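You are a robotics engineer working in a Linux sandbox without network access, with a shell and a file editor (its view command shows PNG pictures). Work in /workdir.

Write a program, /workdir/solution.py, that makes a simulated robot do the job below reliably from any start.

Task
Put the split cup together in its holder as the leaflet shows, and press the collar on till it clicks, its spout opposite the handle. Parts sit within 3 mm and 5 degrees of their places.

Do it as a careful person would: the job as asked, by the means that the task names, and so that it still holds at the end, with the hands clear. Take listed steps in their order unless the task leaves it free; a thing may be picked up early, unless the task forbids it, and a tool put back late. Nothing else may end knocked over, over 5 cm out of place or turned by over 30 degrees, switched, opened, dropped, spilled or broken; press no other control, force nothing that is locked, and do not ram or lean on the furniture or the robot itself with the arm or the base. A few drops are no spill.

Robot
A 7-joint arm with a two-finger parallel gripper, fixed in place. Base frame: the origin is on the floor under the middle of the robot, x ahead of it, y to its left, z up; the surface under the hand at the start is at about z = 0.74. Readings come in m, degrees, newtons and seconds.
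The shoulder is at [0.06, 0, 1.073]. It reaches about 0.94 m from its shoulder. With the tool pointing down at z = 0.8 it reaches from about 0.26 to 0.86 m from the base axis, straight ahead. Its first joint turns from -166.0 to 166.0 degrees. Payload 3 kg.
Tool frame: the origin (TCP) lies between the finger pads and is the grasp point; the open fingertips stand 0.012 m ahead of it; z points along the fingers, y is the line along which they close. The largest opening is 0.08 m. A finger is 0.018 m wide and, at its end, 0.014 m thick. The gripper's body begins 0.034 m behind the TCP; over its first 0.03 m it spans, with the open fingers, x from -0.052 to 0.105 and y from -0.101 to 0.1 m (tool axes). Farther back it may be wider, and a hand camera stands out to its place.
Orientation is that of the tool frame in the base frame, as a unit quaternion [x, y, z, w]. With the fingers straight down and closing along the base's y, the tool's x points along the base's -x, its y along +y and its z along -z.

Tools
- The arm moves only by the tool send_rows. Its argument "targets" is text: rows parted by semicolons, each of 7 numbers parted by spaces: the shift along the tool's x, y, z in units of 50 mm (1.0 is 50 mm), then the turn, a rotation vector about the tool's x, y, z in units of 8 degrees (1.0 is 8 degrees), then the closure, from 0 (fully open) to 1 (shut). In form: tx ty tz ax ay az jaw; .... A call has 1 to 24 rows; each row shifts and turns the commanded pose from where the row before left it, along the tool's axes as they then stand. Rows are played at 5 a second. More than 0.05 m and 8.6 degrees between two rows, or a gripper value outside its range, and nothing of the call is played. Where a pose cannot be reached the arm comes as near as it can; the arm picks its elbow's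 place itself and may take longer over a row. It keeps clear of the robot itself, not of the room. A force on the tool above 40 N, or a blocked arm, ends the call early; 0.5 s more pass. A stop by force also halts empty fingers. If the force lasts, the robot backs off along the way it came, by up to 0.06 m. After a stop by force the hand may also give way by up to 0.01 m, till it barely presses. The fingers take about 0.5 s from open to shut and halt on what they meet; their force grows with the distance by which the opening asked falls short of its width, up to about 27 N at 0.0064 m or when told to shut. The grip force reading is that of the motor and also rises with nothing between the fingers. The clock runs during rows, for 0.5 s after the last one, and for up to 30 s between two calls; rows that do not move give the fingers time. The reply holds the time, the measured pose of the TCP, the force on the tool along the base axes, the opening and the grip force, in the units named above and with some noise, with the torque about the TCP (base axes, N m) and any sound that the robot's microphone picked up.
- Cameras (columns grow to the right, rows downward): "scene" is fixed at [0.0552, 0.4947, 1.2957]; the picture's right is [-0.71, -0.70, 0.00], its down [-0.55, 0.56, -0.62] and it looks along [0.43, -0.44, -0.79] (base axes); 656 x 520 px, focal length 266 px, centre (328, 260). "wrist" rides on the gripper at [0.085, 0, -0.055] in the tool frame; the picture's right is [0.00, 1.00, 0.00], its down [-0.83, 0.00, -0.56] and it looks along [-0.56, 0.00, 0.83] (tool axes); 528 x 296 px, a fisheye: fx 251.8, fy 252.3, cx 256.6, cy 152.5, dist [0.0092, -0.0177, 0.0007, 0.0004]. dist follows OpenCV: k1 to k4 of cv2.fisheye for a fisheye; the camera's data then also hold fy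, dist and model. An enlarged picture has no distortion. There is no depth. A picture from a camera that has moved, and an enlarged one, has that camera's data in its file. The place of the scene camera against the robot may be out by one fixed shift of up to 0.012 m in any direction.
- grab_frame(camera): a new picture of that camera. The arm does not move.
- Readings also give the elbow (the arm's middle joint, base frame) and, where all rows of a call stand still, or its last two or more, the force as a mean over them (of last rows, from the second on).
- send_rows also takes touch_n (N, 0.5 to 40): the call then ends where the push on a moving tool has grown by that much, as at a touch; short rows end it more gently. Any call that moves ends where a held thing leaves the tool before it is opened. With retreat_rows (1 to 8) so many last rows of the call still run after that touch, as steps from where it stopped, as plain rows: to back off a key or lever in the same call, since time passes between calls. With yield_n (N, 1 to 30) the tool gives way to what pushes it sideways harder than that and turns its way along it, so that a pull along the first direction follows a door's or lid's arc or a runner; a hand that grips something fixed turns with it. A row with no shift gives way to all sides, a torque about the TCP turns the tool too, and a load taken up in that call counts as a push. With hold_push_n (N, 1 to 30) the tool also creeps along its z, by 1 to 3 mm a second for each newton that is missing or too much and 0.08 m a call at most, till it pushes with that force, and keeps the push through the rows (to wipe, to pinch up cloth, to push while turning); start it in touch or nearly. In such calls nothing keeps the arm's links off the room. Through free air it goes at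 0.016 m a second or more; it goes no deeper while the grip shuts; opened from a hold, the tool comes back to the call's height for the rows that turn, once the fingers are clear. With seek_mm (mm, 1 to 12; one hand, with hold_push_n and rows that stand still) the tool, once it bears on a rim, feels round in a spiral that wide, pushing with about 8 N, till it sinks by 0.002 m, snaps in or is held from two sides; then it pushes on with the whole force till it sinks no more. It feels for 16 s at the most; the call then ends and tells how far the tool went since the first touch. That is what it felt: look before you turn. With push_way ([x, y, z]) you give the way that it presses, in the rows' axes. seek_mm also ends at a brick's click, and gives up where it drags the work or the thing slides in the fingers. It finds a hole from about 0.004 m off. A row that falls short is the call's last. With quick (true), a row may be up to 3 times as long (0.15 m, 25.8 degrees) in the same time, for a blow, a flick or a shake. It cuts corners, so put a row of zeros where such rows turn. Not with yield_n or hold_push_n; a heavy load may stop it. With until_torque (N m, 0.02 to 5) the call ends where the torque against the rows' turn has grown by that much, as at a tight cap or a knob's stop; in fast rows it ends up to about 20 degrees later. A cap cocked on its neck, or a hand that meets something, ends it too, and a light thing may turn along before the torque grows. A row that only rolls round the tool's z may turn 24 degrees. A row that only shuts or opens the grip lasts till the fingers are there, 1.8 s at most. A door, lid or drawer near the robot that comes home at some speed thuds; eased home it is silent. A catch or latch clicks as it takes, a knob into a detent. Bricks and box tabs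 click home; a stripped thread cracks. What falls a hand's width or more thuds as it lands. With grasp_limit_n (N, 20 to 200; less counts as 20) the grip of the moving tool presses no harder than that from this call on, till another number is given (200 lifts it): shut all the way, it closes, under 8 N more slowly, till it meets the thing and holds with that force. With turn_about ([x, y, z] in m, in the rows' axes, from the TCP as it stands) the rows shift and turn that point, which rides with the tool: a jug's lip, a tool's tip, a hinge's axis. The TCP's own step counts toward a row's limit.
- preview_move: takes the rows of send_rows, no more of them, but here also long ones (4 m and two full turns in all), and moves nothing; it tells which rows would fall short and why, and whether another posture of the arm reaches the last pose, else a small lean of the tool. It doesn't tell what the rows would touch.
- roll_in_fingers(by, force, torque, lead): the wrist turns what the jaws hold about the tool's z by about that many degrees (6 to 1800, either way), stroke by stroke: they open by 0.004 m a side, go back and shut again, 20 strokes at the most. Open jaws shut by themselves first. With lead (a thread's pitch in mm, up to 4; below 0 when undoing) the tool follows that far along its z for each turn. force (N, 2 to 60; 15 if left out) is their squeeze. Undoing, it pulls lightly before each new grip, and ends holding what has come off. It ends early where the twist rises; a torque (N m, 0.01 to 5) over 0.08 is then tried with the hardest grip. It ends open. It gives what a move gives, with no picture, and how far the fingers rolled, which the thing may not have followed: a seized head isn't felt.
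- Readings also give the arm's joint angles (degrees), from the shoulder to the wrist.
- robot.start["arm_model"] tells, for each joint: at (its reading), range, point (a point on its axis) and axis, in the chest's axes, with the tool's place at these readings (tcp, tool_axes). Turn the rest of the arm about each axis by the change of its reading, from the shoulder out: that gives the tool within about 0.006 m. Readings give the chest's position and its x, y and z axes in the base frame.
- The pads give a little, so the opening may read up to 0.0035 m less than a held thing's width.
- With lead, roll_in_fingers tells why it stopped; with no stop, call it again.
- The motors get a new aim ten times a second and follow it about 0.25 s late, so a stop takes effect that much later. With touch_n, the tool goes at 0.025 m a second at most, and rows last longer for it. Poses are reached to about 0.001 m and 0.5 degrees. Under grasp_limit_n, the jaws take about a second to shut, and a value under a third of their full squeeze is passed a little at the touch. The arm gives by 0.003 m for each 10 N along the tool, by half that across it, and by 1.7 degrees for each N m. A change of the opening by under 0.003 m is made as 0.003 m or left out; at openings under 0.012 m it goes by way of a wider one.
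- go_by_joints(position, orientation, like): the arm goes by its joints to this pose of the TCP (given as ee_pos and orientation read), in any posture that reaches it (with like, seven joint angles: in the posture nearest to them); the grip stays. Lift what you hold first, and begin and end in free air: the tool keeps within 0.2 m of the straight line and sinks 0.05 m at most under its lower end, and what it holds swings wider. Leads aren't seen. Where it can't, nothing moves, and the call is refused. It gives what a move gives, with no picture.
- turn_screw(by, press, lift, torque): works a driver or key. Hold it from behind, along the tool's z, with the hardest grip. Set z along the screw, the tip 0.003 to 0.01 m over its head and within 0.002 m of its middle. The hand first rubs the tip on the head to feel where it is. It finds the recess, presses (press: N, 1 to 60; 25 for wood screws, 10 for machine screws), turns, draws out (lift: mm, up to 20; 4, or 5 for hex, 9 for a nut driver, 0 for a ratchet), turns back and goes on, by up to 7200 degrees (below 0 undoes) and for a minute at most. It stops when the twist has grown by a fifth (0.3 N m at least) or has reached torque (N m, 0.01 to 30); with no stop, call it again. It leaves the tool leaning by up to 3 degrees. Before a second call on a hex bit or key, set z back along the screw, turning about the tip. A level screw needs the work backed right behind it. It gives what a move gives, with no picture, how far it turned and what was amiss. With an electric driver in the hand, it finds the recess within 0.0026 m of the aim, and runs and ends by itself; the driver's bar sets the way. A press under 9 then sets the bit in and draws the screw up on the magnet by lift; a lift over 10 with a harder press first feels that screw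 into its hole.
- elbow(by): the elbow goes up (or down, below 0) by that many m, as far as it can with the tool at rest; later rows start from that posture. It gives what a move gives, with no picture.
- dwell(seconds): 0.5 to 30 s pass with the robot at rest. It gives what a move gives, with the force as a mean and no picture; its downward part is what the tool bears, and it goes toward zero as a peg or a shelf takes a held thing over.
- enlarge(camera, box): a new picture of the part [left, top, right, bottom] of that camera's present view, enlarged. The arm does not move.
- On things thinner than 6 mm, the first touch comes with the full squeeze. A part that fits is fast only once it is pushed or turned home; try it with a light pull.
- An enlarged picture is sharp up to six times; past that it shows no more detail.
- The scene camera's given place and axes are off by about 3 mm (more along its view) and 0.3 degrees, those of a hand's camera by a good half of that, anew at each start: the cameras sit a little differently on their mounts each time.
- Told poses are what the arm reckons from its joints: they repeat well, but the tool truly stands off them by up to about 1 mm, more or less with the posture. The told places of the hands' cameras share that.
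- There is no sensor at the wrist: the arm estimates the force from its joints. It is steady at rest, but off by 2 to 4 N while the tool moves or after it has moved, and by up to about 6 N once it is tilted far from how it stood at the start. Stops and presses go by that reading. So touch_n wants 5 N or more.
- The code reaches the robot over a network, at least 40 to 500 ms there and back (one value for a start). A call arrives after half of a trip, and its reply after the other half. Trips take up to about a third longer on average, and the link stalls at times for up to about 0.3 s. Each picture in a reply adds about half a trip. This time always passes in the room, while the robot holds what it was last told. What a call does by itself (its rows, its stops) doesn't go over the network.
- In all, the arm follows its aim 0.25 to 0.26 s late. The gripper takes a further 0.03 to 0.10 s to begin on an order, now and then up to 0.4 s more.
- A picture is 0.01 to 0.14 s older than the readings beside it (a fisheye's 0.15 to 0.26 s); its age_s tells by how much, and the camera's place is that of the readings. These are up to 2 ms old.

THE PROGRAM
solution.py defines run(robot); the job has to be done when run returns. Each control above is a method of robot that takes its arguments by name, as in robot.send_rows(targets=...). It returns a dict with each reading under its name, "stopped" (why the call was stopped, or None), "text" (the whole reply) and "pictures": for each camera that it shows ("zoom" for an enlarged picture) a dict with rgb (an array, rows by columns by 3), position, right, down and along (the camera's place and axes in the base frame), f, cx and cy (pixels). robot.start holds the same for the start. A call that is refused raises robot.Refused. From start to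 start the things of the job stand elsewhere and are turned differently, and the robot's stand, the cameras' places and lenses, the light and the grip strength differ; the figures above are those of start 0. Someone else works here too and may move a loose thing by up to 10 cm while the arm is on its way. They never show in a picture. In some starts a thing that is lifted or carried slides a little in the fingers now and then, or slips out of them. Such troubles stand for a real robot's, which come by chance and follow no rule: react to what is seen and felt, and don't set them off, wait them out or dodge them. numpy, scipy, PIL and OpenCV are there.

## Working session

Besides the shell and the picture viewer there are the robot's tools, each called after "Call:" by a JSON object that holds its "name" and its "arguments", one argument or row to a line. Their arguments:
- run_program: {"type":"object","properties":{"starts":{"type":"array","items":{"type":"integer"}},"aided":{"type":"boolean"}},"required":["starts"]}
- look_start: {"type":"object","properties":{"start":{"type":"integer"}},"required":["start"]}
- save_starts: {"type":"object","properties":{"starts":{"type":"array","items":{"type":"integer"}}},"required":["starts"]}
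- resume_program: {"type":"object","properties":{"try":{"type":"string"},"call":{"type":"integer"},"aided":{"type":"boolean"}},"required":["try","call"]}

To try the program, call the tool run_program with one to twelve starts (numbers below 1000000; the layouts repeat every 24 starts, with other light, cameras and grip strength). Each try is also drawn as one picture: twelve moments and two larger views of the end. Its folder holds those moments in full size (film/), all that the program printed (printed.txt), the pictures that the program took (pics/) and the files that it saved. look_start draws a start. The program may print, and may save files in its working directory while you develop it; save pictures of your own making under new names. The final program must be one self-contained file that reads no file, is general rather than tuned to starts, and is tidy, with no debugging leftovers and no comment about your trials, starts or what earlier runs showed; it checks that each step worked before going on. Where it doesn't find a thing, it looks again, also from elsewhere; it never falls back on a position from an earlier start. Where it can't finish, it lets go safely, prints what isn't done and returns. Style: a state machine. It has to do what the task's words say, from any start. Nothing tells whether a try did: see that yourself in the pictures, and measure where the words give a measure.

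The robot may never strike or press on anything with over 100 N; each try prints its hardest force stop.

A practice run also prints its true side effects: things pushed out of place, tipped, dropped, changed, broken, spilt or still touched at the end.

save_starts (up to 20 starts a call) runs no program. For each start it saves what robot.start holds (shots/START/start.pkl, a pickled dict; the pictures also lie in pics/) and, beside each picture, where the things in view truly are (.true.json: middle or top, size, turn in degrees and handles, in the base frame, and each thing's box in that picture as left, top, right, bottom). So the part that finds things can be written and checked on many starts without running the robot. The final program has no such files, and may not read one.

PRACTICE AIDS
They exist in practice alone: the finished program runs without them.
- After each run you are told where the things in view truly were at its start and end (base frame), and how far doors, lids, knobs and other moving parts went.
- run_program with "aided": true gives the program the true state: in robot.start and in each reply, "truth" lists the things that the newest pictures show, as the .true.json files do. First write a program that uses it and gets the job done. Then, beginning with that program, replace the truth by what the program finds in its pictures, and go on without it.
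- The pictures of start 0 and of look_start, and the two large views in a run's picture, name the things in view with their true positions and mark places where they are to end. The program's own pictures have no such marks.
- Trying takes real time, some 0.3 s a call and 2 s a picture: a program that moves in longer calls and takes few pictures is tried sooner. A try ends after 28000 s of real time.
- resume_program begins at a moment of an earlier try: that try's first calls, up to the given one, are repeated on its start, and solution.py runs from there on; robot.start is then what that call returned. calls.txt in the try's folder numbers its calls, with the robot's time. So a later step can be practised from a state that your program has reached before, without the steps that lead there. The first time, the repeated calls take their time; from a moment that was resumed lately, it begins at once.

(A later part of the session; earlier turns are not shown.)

View /workdir/tmp/a.png

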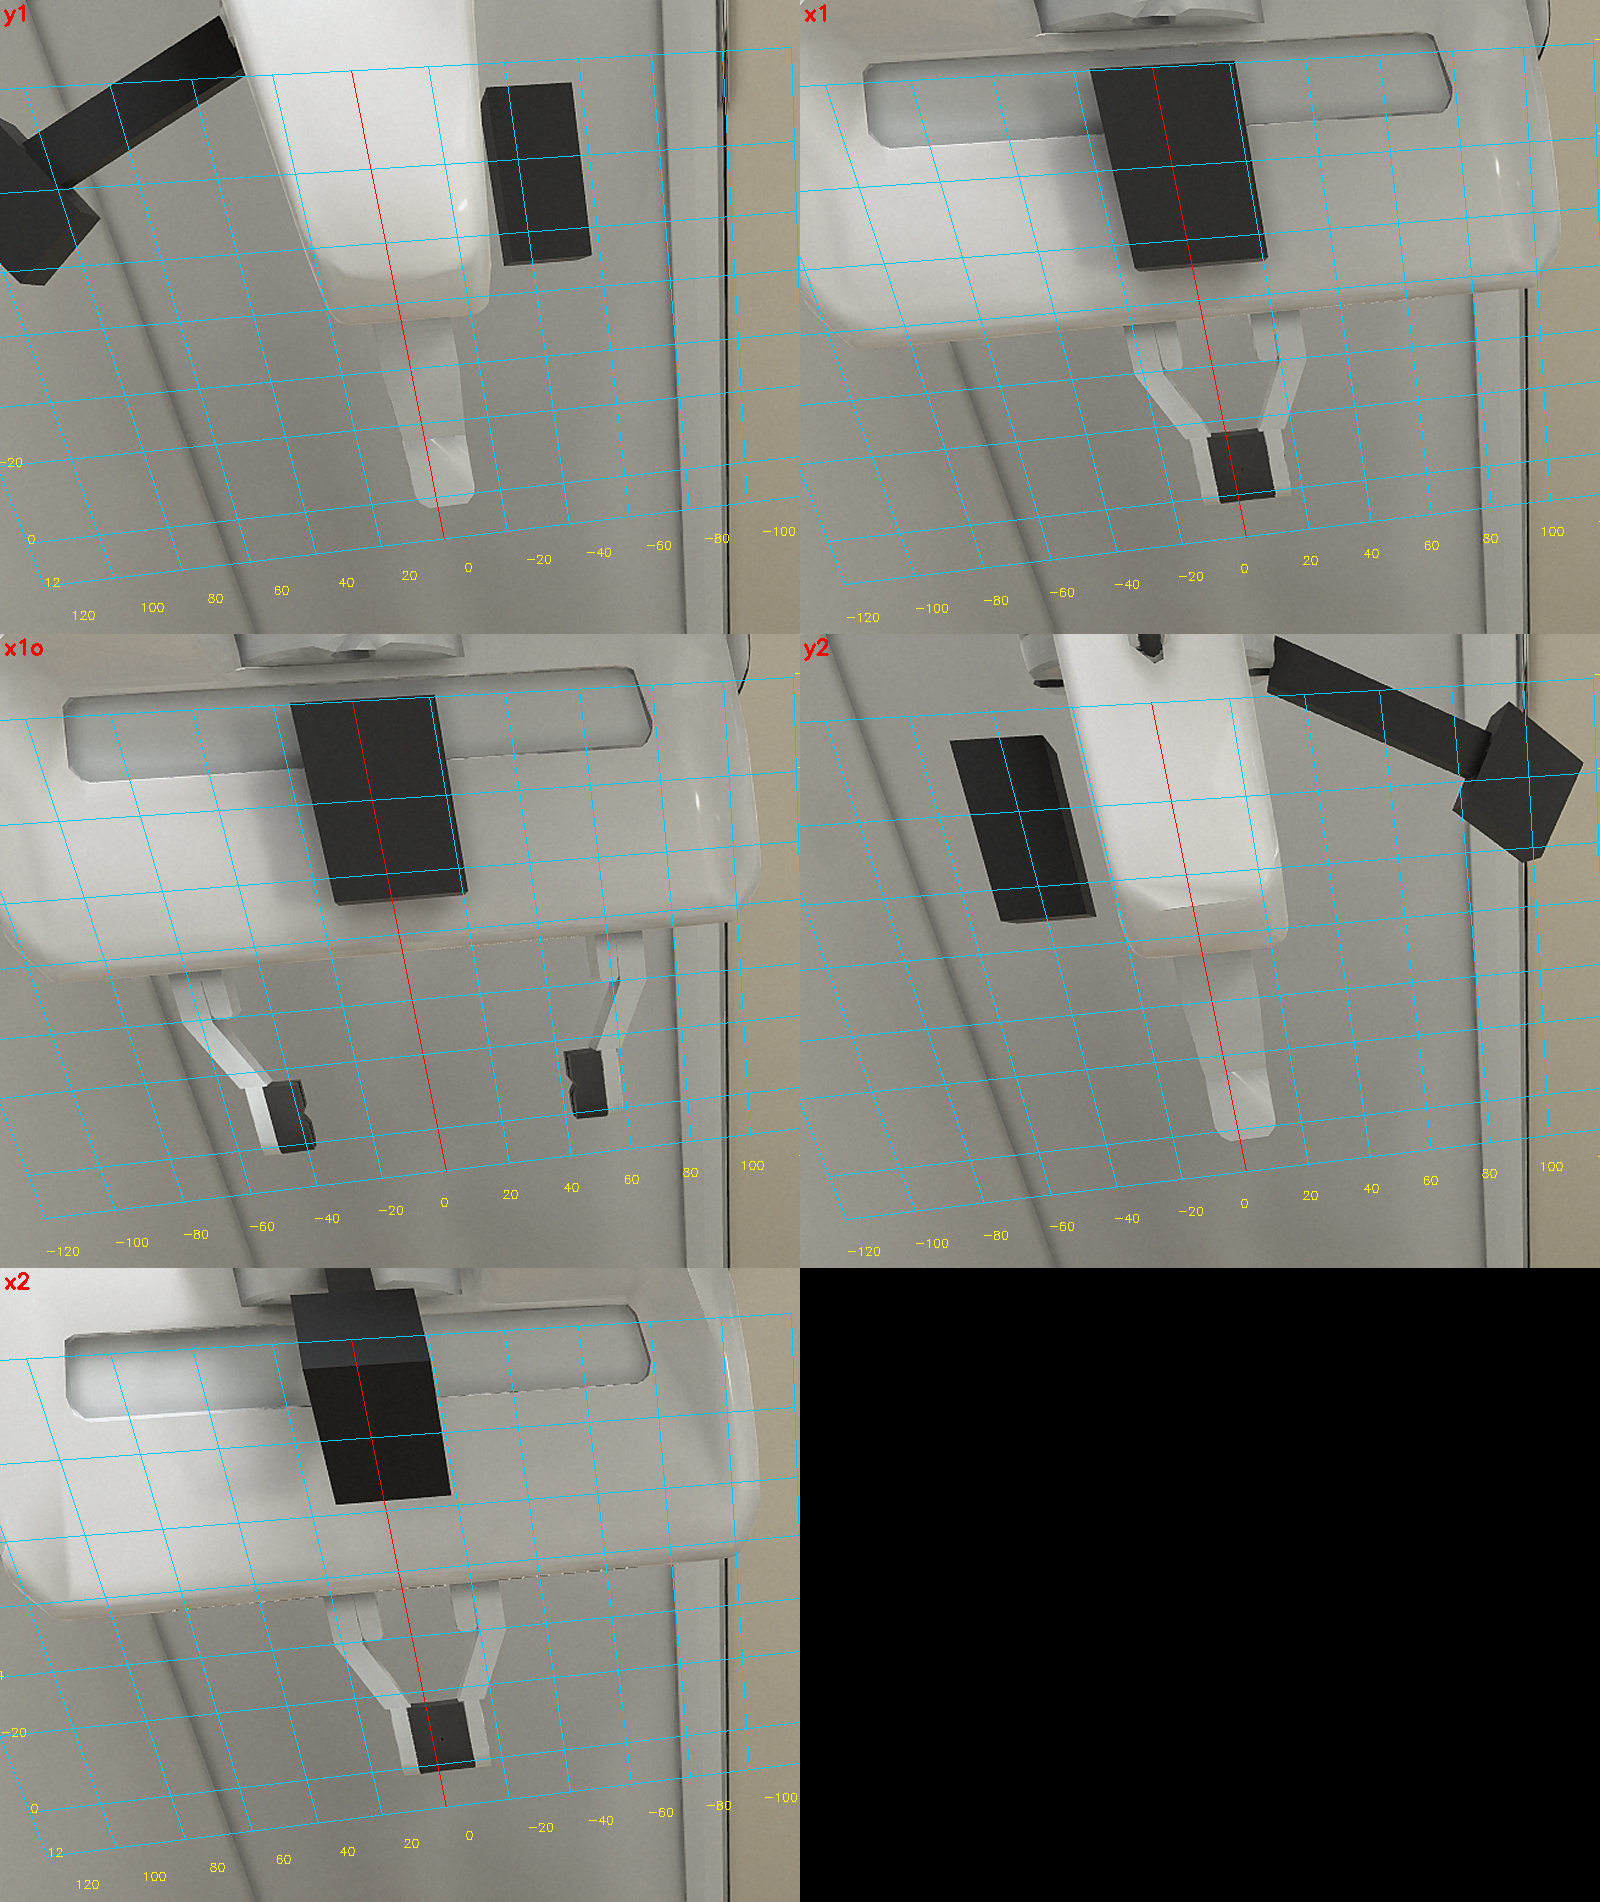

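```bash
cd /workdir && wc -l src/*.py && cat src/f_job.py
```

```text
  154 src/a_geometry.py
  207 src/b_view.py
  190 src/c_find.py
  202 src/d_arm.py
  326 src/e_parts.py
  760 src/f_job.py
 1839 total


# ---------------------------------------------------------------- choosing and measuring a hold

CARRY_GAP = 35 * MM
TOUCH_N = 10
HARDEST_PRESS_N = 33
LEAST_SUPPORT = 0.45
GRIP_ERRORS = [np.array([x, 0, 0]) * MM for x in (-7, -3, 3, 7)]
SLIDES = [np.array([0, 0, z]) * MM for z in (2, 8, 14, 20, 26)]


def hand_boxes(opening):
    """Boxes around the fingers, their links, the gripper's body and the camera, by two corners in the tool's frame."""
    gap = opening / 2 / MM
    return np.array([((-10, -gap - 15, -99), (10, gap + 15, 12)), ((-10, -gap - 32, -99), (10, gap + 32, -12)),
                     ((-52, -101, -99), (35, 101, -34)), ((35, -25, -99), (105, 25, -34))]) * MM


def finger_room(opening):
    """Points that the fingertips take up, in the tool's frame."""
    gap = opening / 2 / MM
    return np.vstack(both_sides(box((-8, 0, 8), (gap + 2, gap + 8, gap + 13), (-8, 0, 8))))


def clearance(tool, opening, points):
    """How far the hand stays from points; below 0 it meets them."""
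    local = place(inverse(tool), points)
    return min(np.maximum(low - local, local - high).max(1).min() for low, high in hand_boxes(opening))


def above_table(tool, opening):
    """How far the hand's lowest corner stays above the table."""
    return tool[2, 3] + (hand_boxes(opening) * tool[2, :3]).min(1).sum(1).min() - TABLE_Z


class Surroundings:
    """What lies around a stray part: points on known things, and views of the table, the first from high above."""

    def __init__(self, obstacles, views, stray, cup, block):
        def cover(solids, frame):
            return grown(views[0].draw(solids, frame)[0], 3)

        self.obstacles, self.views, self.middle, self.cup = obstacles, views, stray.middle, cup[:3, 3]
        self.kerbs = [(HOLDER_SHAPE, cup)]
        if block is not None:
            self.kerbs.append((BLOCK_SHAPE, block))
            self.obstacles = np.vstack([obstacles, place(block, *BLOCK_SHAPE)])
        self.free = np.maximum(views[0].likeness(BARE_WOOD), cover(stray.rest.shape, stray.pose))
        self.known = np.max([self.free, cover(CUP_BODY, cup), *(cover(*kerb) for kerb in self.kerbs)], 0)

    def table_share(self, mask, points):
        """How much of the table under some points a mask of the first view covers."""
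        pixels = self.views[0].project(points * (1, 1, 0) + TABLE_Z * UP)
        return (sample(mask, pixels) * self.views[0].shows(pixels)).mean()

    def clutter(self, points):
        """How much of the table under some points isn't bare, the stray part aside."""
        return 1 - self.table_share(self.free, points)

    def crowding(self, tool, opening):
        """How much of the fingers' place no view shows as free air, with bare table behind it."""
        points = place(tool, finger_room(opening))
        sights = [(view, view.project(points)) for view in self.views]
        seen = [sample(view.likeness(BARE_WOOD), pixels) * view.shows(pixels) for view, pixels in sights]
        return 1 - np.max(seen, 0).mean()

    def room(self, plan):
        """How far the hand stays from known things and from the table, at both ends of a plan."""
        tools, opening = (plan.take, shifted(plan.put, 3 * MM * UP)), plan.grip.opening
        return min(min(clearance(tool, opening, self.obstacles), above_table(tool, opening)) for tool in tools)

    def hindrance(self, spot):
        """What speaks against a spot of the table for taking a part up there."""
        around = spot + [far * heading(way) for far in (0.02, 0.045, 0.06, 0.075) for way in range(0, 360, 15)]
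        tall = self.obstacles[self.obstacles[:, 2] > BLOCK_Z + 0.015]
        too_far = max(0.03 - spare_reach(downward(spot, 0)), 0)
        too_near = max(0.4 - length((spot - SHOULDER)[:2]), 0)
        too_tight = max(0.115 - np.hypot(*(tall - spot).T[:2]).min(), 0)
        return self.clutter(around) + 30 * too_far + 5 * too_near + 10 * too_tight

    def bare_spot(self):
        """A spot near the cup where a part can be set down and taken anew."""
        spots = [self.cup + far * heading(way) - 0.05 * UP for far in (0.18, 0.23) for way in range(0, 360, 10)]
        return min(spots, key=self.hindrance)

    def leeway(self, tool, shift):
        """How far the shut hand stays from known things all along a shift."""
        return min(clearance(shifted(tool, shift * share), 0, self.obstacles) for share in (0, 0.25, 0.5, 1))

    def shove(self, face, by):
        """How far a part, given by points on it, would run into other things in the course of a shift."""
        way = face + np.linspace(0, by, 12)[:, None]
        blocked = np.maximum.accumulate([self.table_share(self.known, points) < 0.95 for points in way])
        depths = [length(by) * blocked.mean() / 2]
        for (solid,), frame in self.kerbs:
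            local, corner = place(inverse(frame), way), solid.max(0)
            inside = (corner - abs(local))[..., :2].min(-1).clip(0) * (local[..., 2] < corner[2] - 2 * MM)
            depths.append(inside.max() - inside[0].max())
        return sum(depths)

    def way_out(self, face, plans, tight_spots, failed):
        """For drawing a part, given by points on it, to where a plan has room: the shut hand's pose, and the shift."""
        takes = {plan.take.round(4).tobytes(): plan for plan in plans if tilt_of(plan.take) < 25}.values()

        def hardship(plan, by):
            tool, opening = shifted(plan.take, by), plan.grip.opening
            return (strain(tool) + 10 * self.clutter(place(tool, finger_room(opening)))
                    + 400 * max(0.01 - clearance(tool, opening, self.obstacles), 0))

        def way_cost(by):
            end, shove = self.middle + by, self.shove(face, by)
            tightness = sum(max(0.1 - length(end - spot), 0) for spot in tight_spots)
            return (self.hindrance(end) + min((hardship(plan, by) for plan in takes), default=0) + 20 * tightness
                    + 0.5 * length(by) + 60 * shove + 1000 * max(shove - 0.012, 0))

        def tool_cost(tool):
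            return (max(strain(tool), strain(shifted(tool, shift))) + 400 * max(0.01 - self.leeway(tool, shift), 0)
                    + 40 * length(tool[:3, 3] - self.middle) + 60 * tool[2, 3] + tilt_of(tool) / 20
                    + 4 * self.clutter(place(tool, finger_room(0)))
                    + sum(length(change_between(tool, bad)) < 25 for bad in failed))

        shifts = [far * heading(way) for way in range(0, 360, 10) for far in np.arange(0.02, 0.19, 0.02)]
        shift = min(shifts, key=way_cost)
        tools = [advanced(downward(tip, yaw) @ pose(rotation=turn(y=lean)), -FINGERTIP)
                 for tip in (self.middle + face[::4]) / 2 for yaw in range(0, 360, 20) for lean in (0, 12)]
        return min(tools, key=tool_cost), shift


# ---------------------------------------------------------------- the job

class Job:
    """The state machine. Each state is a method that does one step, checks it and returns the next state."""
    MOST_VISITS = 16
    LOOKOUTS = [(0, 0), (0, 0.17), (0, -0.17), (-0.15, 0), (0, 0.33), (0, -0.33)]
    # Azimuth, distance from the shoulder's axis, height and yaw: off the mast, over the shoulder and to the front.
    WAY_ROUND_MAST = [(130, 0.53, 1.1, 20), (150, 0.5, 1.2, 90), (170, 0.42, 1.28, 130), (175, 0.25, 1.32, 140),
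                      (175, 0.08, 1.32, 130), (60, 0.15, 1.32, 80), (70, 0.45, 1.1, 70)]
    NUDGES = [(0, 0), (0, 0), (1, 0), (-1, 0), (0, 1), (0, -1), (0, 0), (2, 1), (-2, -1), (2, -1), (-2, 1), (0, 0)]

    def __init__(self, robot):
        self.arm = Arm(robot)
        self.todo, self.done = parts_in_order(), []
        self.hints = itertools.cycle(self.places_to_look(robot.start))
        self.cup = self.slot = self.around = self.sighting = self.plan = self.hold = None
        self.leaflet = []
        self.turn_to_next()

    def turn_to_next(self):
        """Forgets what concerned the last part."""
        self.arm.heard = ""
        self.home = False       # whether the part has been felt or heard to reach its seat
        self.too_far = False    # whether, from where it stands, the arm could only bring it there aslant
        self.visits, self.failed_grips, self.false_sightings, self.tight_spots = Counter(), [], [], []

    @property
    def part(self):
        return self.todo[0]

    @property
    def elusive(self):
        """Whether the handle or the collar had better be moved first, as the usual grips fail or don't reach."""
        return (len(self.failed_grips) > 2 or self.too_far) and not isinstance(self.part, Divider)

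    def run(self):
        state = self.get_ready
        while state:
            self.visits[state] += 1
            try:
                state = state() if self.visits[state] <= self.MOST_VISITS else self.give_up()
            except (Mishap, self.arm.robot.Refused):
                state = self.recover

    # -------- the cup

    @staticmethod
    def places_to_look(start):
        """Where the first pictures show the cup, then places all round the robot's front."""
        spots = [spot_cup(View(picture, white_of(picture))) for picture in start["pictures"].values()]
        ahead = azimuth(np.array(start["ee_pos"]))
        arc = [SHOULDER + 0.62 * heading(np.clip(ahead + by, -105, 105)) for by in (0, 35, -35, 70, -70)]
        return [spot for spot in spots if spot is not None] + arc

    def overlook(self, spot, beyond=0.0, left=0.0):
        """Takes the camera high above a spot of the table, or a little off it."""
        spot = spot + beyond * heading(azimuth(spot)) + left * heading(azimuth(spot) + 90)
        self.arm.travel(at_height(downward(spot - 0.14 * heading(azimuth(spot)), azimuth(spot)), TABLE_Z + 0.28))
        if abs(self.arm.joints[2]) > 75:
            self.arm.unwind(self.arm.tool)

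    def overview(self, beyond, left):
        """A view of the table around the cup, without the leaflet and the parts printed on it."""
        self.overlook(self.cup[:3, 3], beyond, left)
        return self.arm.look().without(self.leaflet, pose()) if self.leaflet else self.arm.look()

    def view_cup(self, yaw, back=0.0):
        """A close picture of the cup and of the place of its handle, looking along a yaw."""
        middle = self.cup[:3, 3]
        self.arm.travel(downward(middle + 0.085 * UP - 0.02 * heading(azimuth(middle)) - back * heading(yaw), yaw))
        solids = [*CUP_BODY, place(Handle.seat, np.vstack(HANDLE_SHAPE))] if back else CUP_BODY
        return self.arm.look(solids, self.cup, 0.022)

    def get_ready(self):
        """Frees the arm if it begins behind the mast of its stand."""
        def station(side, distance, z, yaw):
            return at_height(downward(SHOULDER + distance * heading(side), yaw), z)

        if abs(azimuth(self.arm.tool[:3, 3])) < 90 or self.arm.can_go(station(40, 0.45, 1.05, 40)):
            return self.survey
        for waypoint in self.WAY_ROUND_MAST:
            with suppress(Mishap):
                self.arm.go(station(*waypoint))
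        return self.get_ready

    def survey(self):
        """Looks for the cup from above the next likely place, and for the leaflet behind it."""
        self.overlook(next(self.hints))
        self.arm.unwind(self.arm.tool)
        spot = spot_cup(self.arm.look())
        if spot is None:
            return self.survey
        self.overlook(spot)
        self.arm.white = white_of(self.arm.picture())
        view = self.arm.look()
        spot = spot_cup(view)
        if spot is None:
            return self.survey
        self.cup, self.leaflet = pose(spot), spot_leaflet(view, spot)
        return self.gauge

    def gauge(self):
        """Measures the rim from three sides, which gives the cup's place and the camera's in the hand."""
        arm, views, turns, rims = self.arm, [], [], []
        for by in (0, -90, 90):
            views.append(self.view_cup(azimuth(self.cup[:3, 3]) + by))
            rim, support = fit_rim(views[-1], fit_rim(views[-1], self.cup, 14, 3)[0], 4, 3)
            if support < 0.6:
                return self.survey
            self.cup = at_height(pose(rim[:3, 3]), RIM_Z)
            turns.append(arm.tool[:3, :3])
            rims.append(rim[:3, 3] - RIM_Z * UP)
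        unknowns = np.vstack([np.c_[np.eye(3)[:, :2], -rotation] for rotation in turns])
        x, y, *offset = np.linalg.lstsq(unknowns, np.concatenate(rims), rcond=None)[0]
        if length(unknowns @ [x, y, *offset] - np.concatenate(rims)) > 3 * MM:
            return self.survey
        arm.mount = arm.mount + offset
        for view, rotation in zip(views, turns):
            view.origin = view.origin + rotation @ offset
        self.cup = pose((x, y, RIM_Z), turn(z=spot_slot(views, (x, y, RIM_Z))))
        return self.inspect

    def remeasure_cup(self, view):
        """The cup has a little play in its holder. Keeps what is known of it where it doesn't show well."""
        rim, support = fit_rim(view, self.cup, 2, 0.3)
        if support > 0.7:
            self.cup = pose((*rim[:2, 3], RIM_Z), self.cup[:3, :3])

    def view_slot(self):
        """A close picture from the side of the handle's slot, on which the cup's yaw is measured anew as well."""
        view = self.view_cup(bearing(-self.cup[:3, 0]), back=0.025)
        if self.hold is not None:
            view = view.without(self.part.shape, self.arm.tool @ self.hold)
        if Collar().seating(view, self.cup) == MISSING:
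            self.remeasure_cup(view)
            bare = Handle().seating(view, self.cup) == MISSING
            slot = view if bare else view.without(HANDLE_SHAPE, self.cup @ Handle.seat)
            turned, support = fit_slot(slot, self.cup, 5)
            self.cup = turned if support > 0.65 else self.cup
        return view

    def inspect(self):
        """Looks into the cup and turns to the first part that isn't in its seat."""
        view = self.view_slot()
        while self.todo:
            seating = self.part.seating(view, self.cup, self.home)
            if seating == MISSING:
                self.home = False
                return self.find
            if seating == ENTERED:
                if isinstance(self.part, Collar):
                    return self.press if self.visits[self.press] else self.check_spout
                return self.search if self.visits[self.push_home] % 3 == 2 else self.push_home
            self.done.append(self.todo.pop(0))
            self.turn_to_next()
        return self.finish

    # -------- taking a part

    def apart(self, view):
        """A view without the one other part that has the colour of the handle or of the collar."""
        if isinstance(self.part, Collar):
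            return view.without(HANDLE_SHAPE, self.cup @ Handle.seat)
        collar = Collar().sight(view) if isinstance(self.part, Handle) else None
        return view.without(COLLAR_SHAPE, collar.pose) if collar and collar.score > 0.6 else view
< truncated lines 303-482 >
... = part.sight(view) if isinstance(part, Divider) else None
        if tidy and tidy.score > 0.75:
            view = view.without(part.shape, tidy.pose)
        spots = [view.on_level(pixel, BLOCK_Z) for pixel in patches(view, part.colour, part.least_stray_area, 0.15)]
        return [middle - 0.01 * UP] * in_cup + sorted(spots, key=lambda spot: length(spot - middle))

    def study(self, spot):
        """Close views of a spot from three sides, without the cup where it stands in the way."""
        views, frame, middle = [], [box((-65, 65), (-65, 65), (-20, 30))], self.cup[:3, 3]
        for yaw in azimuth(spot) + np.array([-90, 0, 100]):
            self.arm.travel(downward((*(spot - 0.02 * heading(yaw))[:2], RIM_Z + 0.1), yaw))
            view = self.apart(self.arm.look(frame, pose(spot)))
            behind_cup = (spot - middle)[:2] @ (view.origin - middle)[:2] < 0
            views.append(view.without(CUP_BODY, self.cup) if behind_cup else view)
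        return views

    def sight_in_cup(self, views, spot):
        """The best sighting of a divider that has fallen into the cup, where a reflection may wash out its colour."""
        part, likely = self.part, self.part.fallen_into(self.cup)
        plain = part.sight_anyhow(views, spot, likely)
        if plain.score > 0.6:
            return plain
        pale = part.sight_anyhow([view.with_pale(part.colour, CUP_BODY, self.cup) for view in views], spot, likely)
        return max(plain, pale, key=lambda sighting: sighting.score)

    def loose_parts(self, overview):
        """Points on the parts that wait for their turn."""
        overview = overview.without(CUP_BODY, self.cup)
        views, points = {self.part.colour: overview.without(self.part.shape, self.sighting.pose)}, []
        for other in reversed(self.todo[1:]):
            view = views.get(other.colour, overview)
            found = other.sight(view)
            if found and found.score > 0.45:
                points.append(place(found.upright, other.marks()))
                views[other.colour] = view.without(other.shape, found.pose)
        return points

    def surroundings(self, overview, views):
        """What lies around the stray part that has just been sighted."""
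        block = None
        if self.slot is not None:
            block = spot_block(overview.without(CUP_BODY + HOLDER_SHAPE, self.cup), self.slot)
            self.slot = self.slot if block is None else block
        obstacles = np.vstack([self.obstacles(), *self.loose_parts(overview)])
        return Surroundings(obstacles, [overview, *views], self.sighting, self.cup, block)

    def search(self):
        """Looks for a part that doesn't stand as it was laid out."""
        self.visits[self.push_home], studied = 0, []
        for beyond, left in self.LOOKOUTS[:4]:
            overview = self.overview(beyond, left)
            for spot in self.stray_spots(overview):
                if length(spot - self.cup[:3, 3]) > 0.4 or any(length(spot - other) < 0.035 for other in studied):
                    continue
                studied.append(spot)
                views, in_cup = self.study(spot), self.at_cup(spot) and isinstance(self.part, Divider)
                self.sighting = self.sight_in_cup(views, spot) if in_cup else self.part.sight_anyhow(views, spot)
                if self.sighting.score < (0.47 if in_cup else 0.55):
                    continue
                self.part.astray = self.sighting.rest is not self.part.rest or self.elusive
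                if self.part.astray:
                    self.around = self.surroundings(overview, views)
                    return self.size_up
                if not isinstance(self.part, Divider):
                    return self.approach
        self.part.astray, self.too_far, self.failed_grips = False, False, []
        return self.find

    def size_up(self):
        """Chooses how to get at a stray part."""
        part, around = self.part, self.around

        def cost(plan):
            return (self.drawbacks(plan) + tilt_of(plan.take) / 20 + 10 * around.crowding(plan.take, plan.grip.opening)
                    + 1500 * max(-2 * MM - around.room(plan), 0))

        plans = part.rescues(self.sighting.pose, self.cup, around.bare_spot())
        plans = sorted((plan for plan in plans if tilt_of(plan.take) < 70), key=cost)
        if not plans:
            return self.search
        self.plan = next(filter(self.reachable, plans[:20]), plans[0])
        by_its_faces = self.plan.grip.width < 0.01
        hemmed_in = around.room(self.plan) < -3.5 * MM or len(self.failed_grips) > (2 if by_its_faces else 0)
        return self.drag if hemmed_in and not self.at_cup(self.sighting.middle) else self.salvage

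    def drag(self):
        """Presses on a part that lies propped or hemmed in, and draws it out onto bare table."""
        arm, face = self.arm, place(self.sighting.pose, self.part.marks())
        plans = self.part.rescues(self.sighting.pose, self.cup, self.around.bare_spot())
        tool, shift = self.around.way_out(face, plans, self.tight_spots, self.failed_grips)
        standing = next((other for other in self.todo if isinstance(other, Divider) and not other.astray), None)
        barred = self.around.leeway(tool, shift) < -3 * MM or self.visits[self.drag] > 4
        if standing and self.sighting.middle[2] < BLOCK_Z + 0.01 and (barred or standing.name == self.part.name):
            # A divider from the block goes first if it is of the same step, or if nothing else makes room for the hand.
            self.todo.insert(0, self.todo.pop(self.todo.index(standing)))
            self.turn_to_next()
            return self.find
        arm.opening, top = 0, face[:, 2].max()
        arm.travel(at_height(tool, RIM_Z + 0.08))
        if not arm.go(at_height(tool, top + 0.025), step=0.005, touch=TOUCH_N):
            arm.go(at_height(tool, TABLE_Z + FINGERTIP), step=0.003, touch=7, pressing=True)
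        if TABLE_Z + above_table(arm.tool, 0) > top + 4 * MM:
            # The hand bears on something else, which must not be drawn away.
            self.failed_grips.append(tool)
        else:
            arm.draw_along(shift, push=7)
            self.tight_spots.append(self.sighting.middle)
            self.failed_grips = []
        arm.rise(HOVER_Z)
        return self.search

    def salvage(self):
        """Grips a stray part as it lies, with the fingertips just off what it lies on."""
        arm, tool = self.arm, self.plan.tool
        arm.opening = self.plan.grip.opening
        arm.travel(at_height(advanced(tool, -0.04), RIM_Z + 0.1))
        if arm.go(advanced(tool, -0.04), step=0.01, touch=TOUCH_N):
            return self.back_off
        arm.go(advanced(tool, 4 * MM), step=0.0022, touch=7, pressing=True)
        arm.go(advanced(arm.tool, -0.5 * MM))
        shortfall = (tool[:3, 3] - arm.tool[:3, 3]) @ tool[:3, 2]
        if shortfall > (7 if self.failed_grips else 4.5) * MM or not self.close_on_part():
            return self.back_off
        arm.go(advanced(arm.aim, -0.03), step=0.006)
        return self.set_down

    def set_down(self):
        """Lays a stray part where the plan has it go."""
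        self.put_down(self.plan.goal)
        self.failed_grips, self.too_far = [], False
        flat_on_cup = self.plan.goal[2, 3] > RIM_Z - 0.01 and self.plan.grip.width > 0.05
        return self.scoop if flat_on_cup else self.search

    def scoop(self):
        """Takes the divider by the edge that juts out over the cup, stands it on the rim and grips it squarely."""
        arm, part, flat = self.arm, self.part, self.plan.goal
        raised = part.raised(flat)
        plans = self.plans(raised, [replace(part.grips[1], opening=40 * MM)])
        plans = list(filter(self.reachable, plans)) or plans
        self.plan = plans[(self.visits[self.scoop] - 1) % len(plans)]
        edge = part.height * UP
        under = shifted(self.plan.tool, place(flat, edge) - place(raised, edge) + 16 * MM * raised[:3, 1])
        arm.opening = self.plan.grip.opening
        arm.rise(RIM_Z + 0.07)
        arm.go(advanced(under, -0.07))
        if arm.go(under, step=0.004, touch=TOUCH_N):
            return self.back_off
        arm.set_opening(30 * MM)
        self.hold, arm.opening = inverse(self.plan.grip.pose), 0
        with suppress(Mishap):
            arm.go(self.plan.tool, step=0.003, pressing=True)
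        return self.stand_up if self.holding() else self.back_off

    def stand_up(self):
        """Stands the divider on the cup's rim and grips it anew, so that it sits squarely in the fingers."""
        arm, raised = self.arm, self.plan.stand
        outward = heading(bearing(raised[:3, 2]))
        upright = pose(self.cup[:3, 3] + 43 * MM * outward, turn(z=bearing(raised[:3, 0])))
        arm.go(shifted(upright @ self.plan.grip.pose, 0.025 * UP), step=0.006)
        arm.lift_elbow()
        arm.go(shifted(arm.aim, -0.04 * UP), step=0.003, touch=6, pressing=True)
        self.plan = Plan(upright, self.part.grips[0], self.plan.goal)
        arm.set_opening(self.plan.grip.opening)
        arm.go(self.plan.tool, step=0.004, touch=TOUCH_N)
        return self.pinch

    # -------- fitting it

    def entry(self):
        """The tool's pose at which the held part just enters, the point that does, and how far to go on."""
        part, jams = self.part, self.visits[self.insert] - 1
        nudge = np.array(self.NUDGES[jams % len(self.NUDGES)] if jams > 0 else (0, 0)) * 0.7 * MM
        entry = self.cup @ shifted(part.seat, np.r_[nudge, part.travel])
        upright, mouth, depth = entry @ inverse(self.hold), place(entry, part.mouth), part.deepest(self.hold)
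        if spare_reach(advanced(upright, depth)) < 0.004:
            depth = min(depth, part.least_depth + 5 * MM)
        return within_reach(upright, mouth, depth), mouth, depth

    def align(self):
        """Carries the part over its seat and measures both once more."""
        arm, part = self.arm, self.part
        arm.rise(self.carry_height())
        if self.visits[self.insert] % 3 == 2:
            self.view_slot()
        above = self.entry()[0]
        arm.go(advanced(above, -CARRY_GAP - (RIM_Z - (above @ self.hold)[2, 3])))
        shows = self.measure_slide() or (self.holding() and self.measure_elsewhere())
        if not self.holding():
            return self.recover
        if not shows:
            self.failed_grips.append(self.plan.take)
            return self.put_back
        self.remeasure_cup(arm.look(CUP_RIM, self.cup).without(part.shape, arm.tool @ self.hold))
        return self.insert

    def insert(self):
        """Leads the part in, and lets go only once it has sunk far enough to stay. After six jams it is taken anew."""
        arm, part = self.arm, self.part
        tool, mouth, depth = self.entry()
        arm.go(advanced(tool, -CARRY_GAP))
        for attempt in range(5):
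            if attempt:
                arm.go(advanced(tool, -6 * MM))
            if arm.go(advanced(tool, -2.5 * MM), step=0.004, touch=TOUCH_N):
                break
            miss = (place(arm.tool @ self.hold, part.mouth) - mouth) @ tool[:3, :2]
            if length(miss) < part.play:
                break
        arm.go(advanced(tool, depth), step=0.003, touch=TOUCH_N, pressing=True)
        sunk = (place(arm.tool @ self.hold, part.mouth) - mouth) @ tool[:3, 2]
        if sunk < part.least_depth:
            arm.go(advanced(tool, -0.02), step=0.01)
            return self.align if self.visits[self.insert] % 6 else self.put_back
        self.home = isinstance(part, Handle) and sunk > part.travel - 1.5 * MM
        self.let_go()
        return self.inspect

    def push_home(self):
        """Pushes a part that stands proud down with shut fingers."""
        arm, seat = self.arm, self.cup @ self.part.seat
        top = place(seat, self.part.height * UP)
        tool = within_reach(downward(top + FINGERTIP * UP, bearing(-seat[:3, 0])), top)
        arm.opening = 0
        arm.travel(shifted(tool, 0.065 * UP))
        arm.go(shifted(tool, -8 * MM * UP), step=0.004, touch=12, pressing=True)
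        self.home = arm.tool[2, 3] < tool[2, 3] + 2 * MM
        arm.rise(RIM_Z + 0.08)
        return self.inspect

    def check_spout(self):
        """Makes sure that the spout lies opposite the handle. If it doesn't, the collar is lifted and fitted anew."""
        view, middle = self.view_slot(), self.cup[:3, 3]
        handle, support = Handle().on_cup(view, self.cup)
        if support > 0.7:
            self.cup = pose(middle, turn(z=bearing(handle[:3, 3] - middle)))
        collar = self.part.on_cup(view, self.cup, range(0, 360, 4))[0]
        if abs(change_between(self.cup, collar)[5]) < min(2 + self.visits[self.check_spout] / 2, 4):
            return self.press
        self.plan = self.plans(collar, self.part.grips)[0]
        return self.grasp

    def press(self):
        """Presses on the collar's ledge, with one finger on either side, a little harder each time till it clicks."""
        arm, ledge = self.arm, place(self.cup @ Collar.seat, 11.5 * MM * UP)
        yaw = azimuth(ledge) + 45 * ((self.visits[self.press] - 1) % 4)
        tool = within_reach(downward(ledge + FINGERTIP * UP, yaw), ledge)
        arm.opening = 71 * MM
        arm.travel(shifted(tool, 0.05 * UP))
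        arm.go(shifted(tool, 0.02 * UP))
        arm.go(shifted(tool, -8 * MM * UP), step=0.003, touch=6, pressing=True)
        for stroke in [7] + [2] * 8:
            if "snap" not in arm.heard and arm.force < HARDEST_PRESS_N:
                arm.go(shifted(arm.aim, -stroke * MM * UP), step=0.002, pressing=True)
        arm.rise(RIM_Z + 0.08)
        self.home = "snap" in arm.heard
        return self.inspect

    # -------- ends and mishaps

    def recover(self):
        """After a blocked move or a slip: backs off, and finds out how things stand."""
        self.arm.get_clear(RIM_Z + 0.08)
        if self.hold is not None and self.holding():
            if np.allclose(self.plan.goal, self.cup @ self.part.seat, atol=0.02):
                return self.align
            self.failed_grips.append(self.plan.take)
            return self.put_back
        self.hold = None
        return self.survey if self.cup is None else self.inspect

    def finish(self):
        """Takes the hand clear of the finished cup."""
        self.arm.rise(RIM_Z + 0.15)
        print("Done: the dividers and the handle are in their seats, and the collar has clicked.")

    def give_up(self):
        """Sets down what is held, takes the hand clear and tells what is left."""
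        with suppress(Mishap, self.arm.robot.Refused):
            if self.hold is not None:
                self.put_back()
        with suppress(Mishap, self.arm.robot.Refused):
            self.arm.rise(RIM_Z + 0.15)
        print("Not done:", ", ".join(part.name for part in self.todo))


def run(robot):
    Job(robot).run()
```

```bash
cd /workdir && cat tmp/s45.py && cat tmp/s40.py && cat dev/build.sh dev/resume.sh dev/resume2.sh dev/drop.py && ls dev
```

```text
import os,types,time
exec(open('/workdir/tmp/s41.py').read().split("def one")[0])
R=pickle.load(open('tmp/hemmed2.pkl','rb'))
def one(r):
    run,T,k=r['run'],r['T'],r['k']; j=Job.__new__(Job); P=parts_in_order(); j.arm=types.SimpleNamespace(tool=pose(T[-1]['p'],T[-1]['R']))
    if run.endswith('483') and k==4: P=[P[0],P[1],P[3],P[4],P[2],P[5],P[6]]
    j.todo,j.done=P[k:],P[:k]; j.cup=r['cup']; j.turn_to_next(); j.leaflet=r['leaflet']; part=j.part
    m=re.findall(r'approach \w+ divider.*\n   sight \S+ \S+ \[(\S+), (\S+), \S+\] (\S+)',open(run+'/out.txt').read())[0]
    j.slot=pose((float(m[0])/1e3,float(m[1])/1e3,.746),turn(z=float(m[2])))
    over=getview(run,T[0]).without(j.leaflet,pose()); mid=j.cup[:3,3]; spot=r['spot']
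    views=[getview(run,e) for e in T[1:]]; views=[v.without(CUP_BODY,j.cup) if (spot-mid)[:2]@(v.origin-mid)[:2]<0 else v for v in views]
    j.sighting=Sighting(replace(part.rest,shape=part.shape),r['pose'],r['score'])
    j.around=A=Surroundings(np.vstack([j.obstacles(),*r['loose']]),[over,*views],j.sighting,j.cup,j.slot)
    j.reachable=lambda p:True; t=time.process_time()
    nxt=j.size_up().__name__; t1=time.process_time()-t
    face=place(j.sighting.pose,part.marks()); plans=part.rescues(j.sighting.pose,j.cup,A.bare_spot())
    tool,shift=A.way_out(face,plans,[],[]); t2=time.process_time()-t-t1
    im=cv2.resize(pic(run,T[0])['rgb'],None,fx=2,fy=2,interpolation=cv2.INTER_CUBIC)
    def poly(pts,c):
        h=cv2.convexHull((over.project(pts)*2+.5).astype(np.int32)); cv2.polylines(im,[h],True,c,1,cv2.LINE_AA)
    for solids,f in A.kerbs: poly(place(f,solids[0][solids[0][:,2]==solids[0][:,2].max()]),(0,0,255))
    poly(face,(255,255,255)); poly(face+shift,(255,0,0)); cv2.circle(im,tuple((over.project(tool[:3,3]+.012*tool[:3,2])*2).astype(int)),4,(255,0,255),-1)
    if nxt=='salvage':
        for f in both_sides(box((-9,9),(j.plan.grip.opening*500,j.plan.grip.opening*500+14),(12,))): poly(place(j.plan.take,f),(0,255,0))
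    im=im[60:500,330:900].copy(); cv2.putText(im,'%s %s room %.0f shove %.0f lee %.0f'%(run[5:],nxt,1e3*A.room(j.plan),1e3*A.shove(face,shift),1e3*A.leeway(tool,shift)),(4,16),0,.55,(255,0,0),2)
    print(run,round(t1),round(t2)); return im
if __name__=='__main__':
    sel=[R[int(i)] for i in sys.argv[1:]] or R
    with Pool() as p: I=p.map(one,sel,1)
    mont(I,4,440)
exec(open('/workdir/tmp/s36.py').read().split('def one')[0])
def pic(p):
    c=json.load(open(p[:-4]+'.json')); c['rgb']=cv2.imread(p)[:,:,::-1].copy(); return c
for run in sorted(glob.glob('runs/*_start*')):
    if int(run[5:8])<60 or int(run.split('start')[1])%24!=4 or not os.path.exists(run+'/log.pkl'): continue
    log=pickle.load(open(run+'/log.pkl','rb'))
    pics=sorted([f for f in glob.glob(run+'/pics/*.png') if not f.split('/')[-1].startswith('000')],key=lambda f:int(f.split('/')[-1].split('_')[0]))
    idx=[i for i,e in enumerate(log) if e['tag'].startswith('survey')]
    if not idx: continue
    e=log[idx[-1]]; c=pic(pics[idx[-1]]); tool=pose(e['p'],e['R']); v=View(c,white_of(c),place(tool,CAMERA_MOUNT)).without(finger_shape(e['width']),tool)
    sp=spot_cup(v); o=[]
    for step in (20,5):
        LEAFLET_SHAPE=[box((x, x + 20), (0,), range(30, 310, step)) for x in range(-320, 320, 20)]
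        L=np.vstack(spot_leaflet(v,sp)); stand=pose((0.024,0.79,0.746),turn(z=1))
        o.append([round(1000*clearance(spun(stand,y)@g.pose,g.opening,L),1) for y in (0,180) for g in Divider.grips])
    print(run[5:],str(o).replace('np.float64',''))
#!/bin/sh
# dev/build.sh [final]
cd /workdir; cat src/*.py > solution.py
[ "$1" = final ] || cat dev/tail.py >> solution.py
python3 -c "import solution" && rm -rf __pycache__; wc -l solution.py
#!/bin/sh
# dev/resume.sh RUN CALL: builds a solution that takes up RUN's knowledge of cup and camera
cd /workdir; dev/build.sh
python3 - "$1" "$2" >> solution.py <<'P'
import sys; sys.path.insert(0,'dev')
from logs import load
e=[e for e in load('runs/'+sys.argv[1]) if e['n']<=int(sys.argv[2])][-1]
print(f"""
def _ready(self):
    self.cup=np.array({e['cup'].tolist()}); self.arm.mount=np.array({e['mount'].tolist()}); self.arm.white=np.array({e['white'].tolist()})
    for p in self.todo: p.astray=p.name=={e['tag'].split(' ',1)[1]!r}
    return self.inspect
Job.get_ready=_ready""")
P
#!/bin/sh
# dev/resume2.sh RUN CALL: any call; only the collar is left
cd /workdir; dev/resume.sh "$1" "$2"
cat >> solution.py <<'P'
_ready1=Job.get_ready
def _ready2(self):
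    self.done,self.todo=self.todo[:-1],self.todo[-1:]
    return _ready1(self)
Job.get_ready=_ready2
_init=_Robot.__init__
def _init2(s,r):
    _init(s,r); s.start={**r.start,'pictures':r.grab_frame(camera='wrist')['pictures']}
_Robot.__init__=_init2
P
# practice harness: lets one part go in mid-carry. DROP=(names, stop afterwards)
_rows=Arm.rows; _D={}
def _rows2(self,poses):
    t=_rows(self,poses); j=_ST['job']
    if 'rng' not in _D:
        _D['rng']=g=np.random.default_rng(int(abs(self.first_tool[:3,3]).sum()*1e4)); _D['k']=DROP[0][g.integers(len(DROP[0]))]; _D['f']=g.uniform(*DROP[2])
    if _ST['state'].startswith('align') and len(j.done)==_D['k'] and 'done' not in _D and len(poses)>3:
        R=[r.split() for r in t.split('; ')]; k=int(_D['f']*len(R)); _D['done']=1
        for r in R[k:]: r[6]='%.3f'%(1-(j.plan.grip.width+.004)/.08)
        t='; '.join(' '.join(r) for r in R); print('   OFF DROP',j.part.name,k,len(R))
    return t
Arm.rows=_rows2
if DROP[1]:
    _find=Job.find
    def _find2(self):
        if 'done' not in _D: return _find(self)
        _ST['state']='dropped'
        for b,l in [(0,.17),(0,-.17),(0,0)]: self.overlook(self.cup[:3,3],b,l); self.arm.look()
        self.arm.look([box((-220,220),(-170,170),(-68,))],pose(self.cup[:3,3],turn(z=azimuth(self.cup[:3,3])+90)))
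    Job.find=_find2
base.py
base7.py
build.sh
data.py
dims.py
drop.py
e1.py
e2.py
e3.py
e4.py
e5.py
e6.py
e7.py
e8.py
elsewhere.py
geo.py
logs.py
mont.py
resc.sh
resume.sh
resume2.sh
sheet.py
stop_at_gauge.py
sum.py
tail.py
watch.py
```

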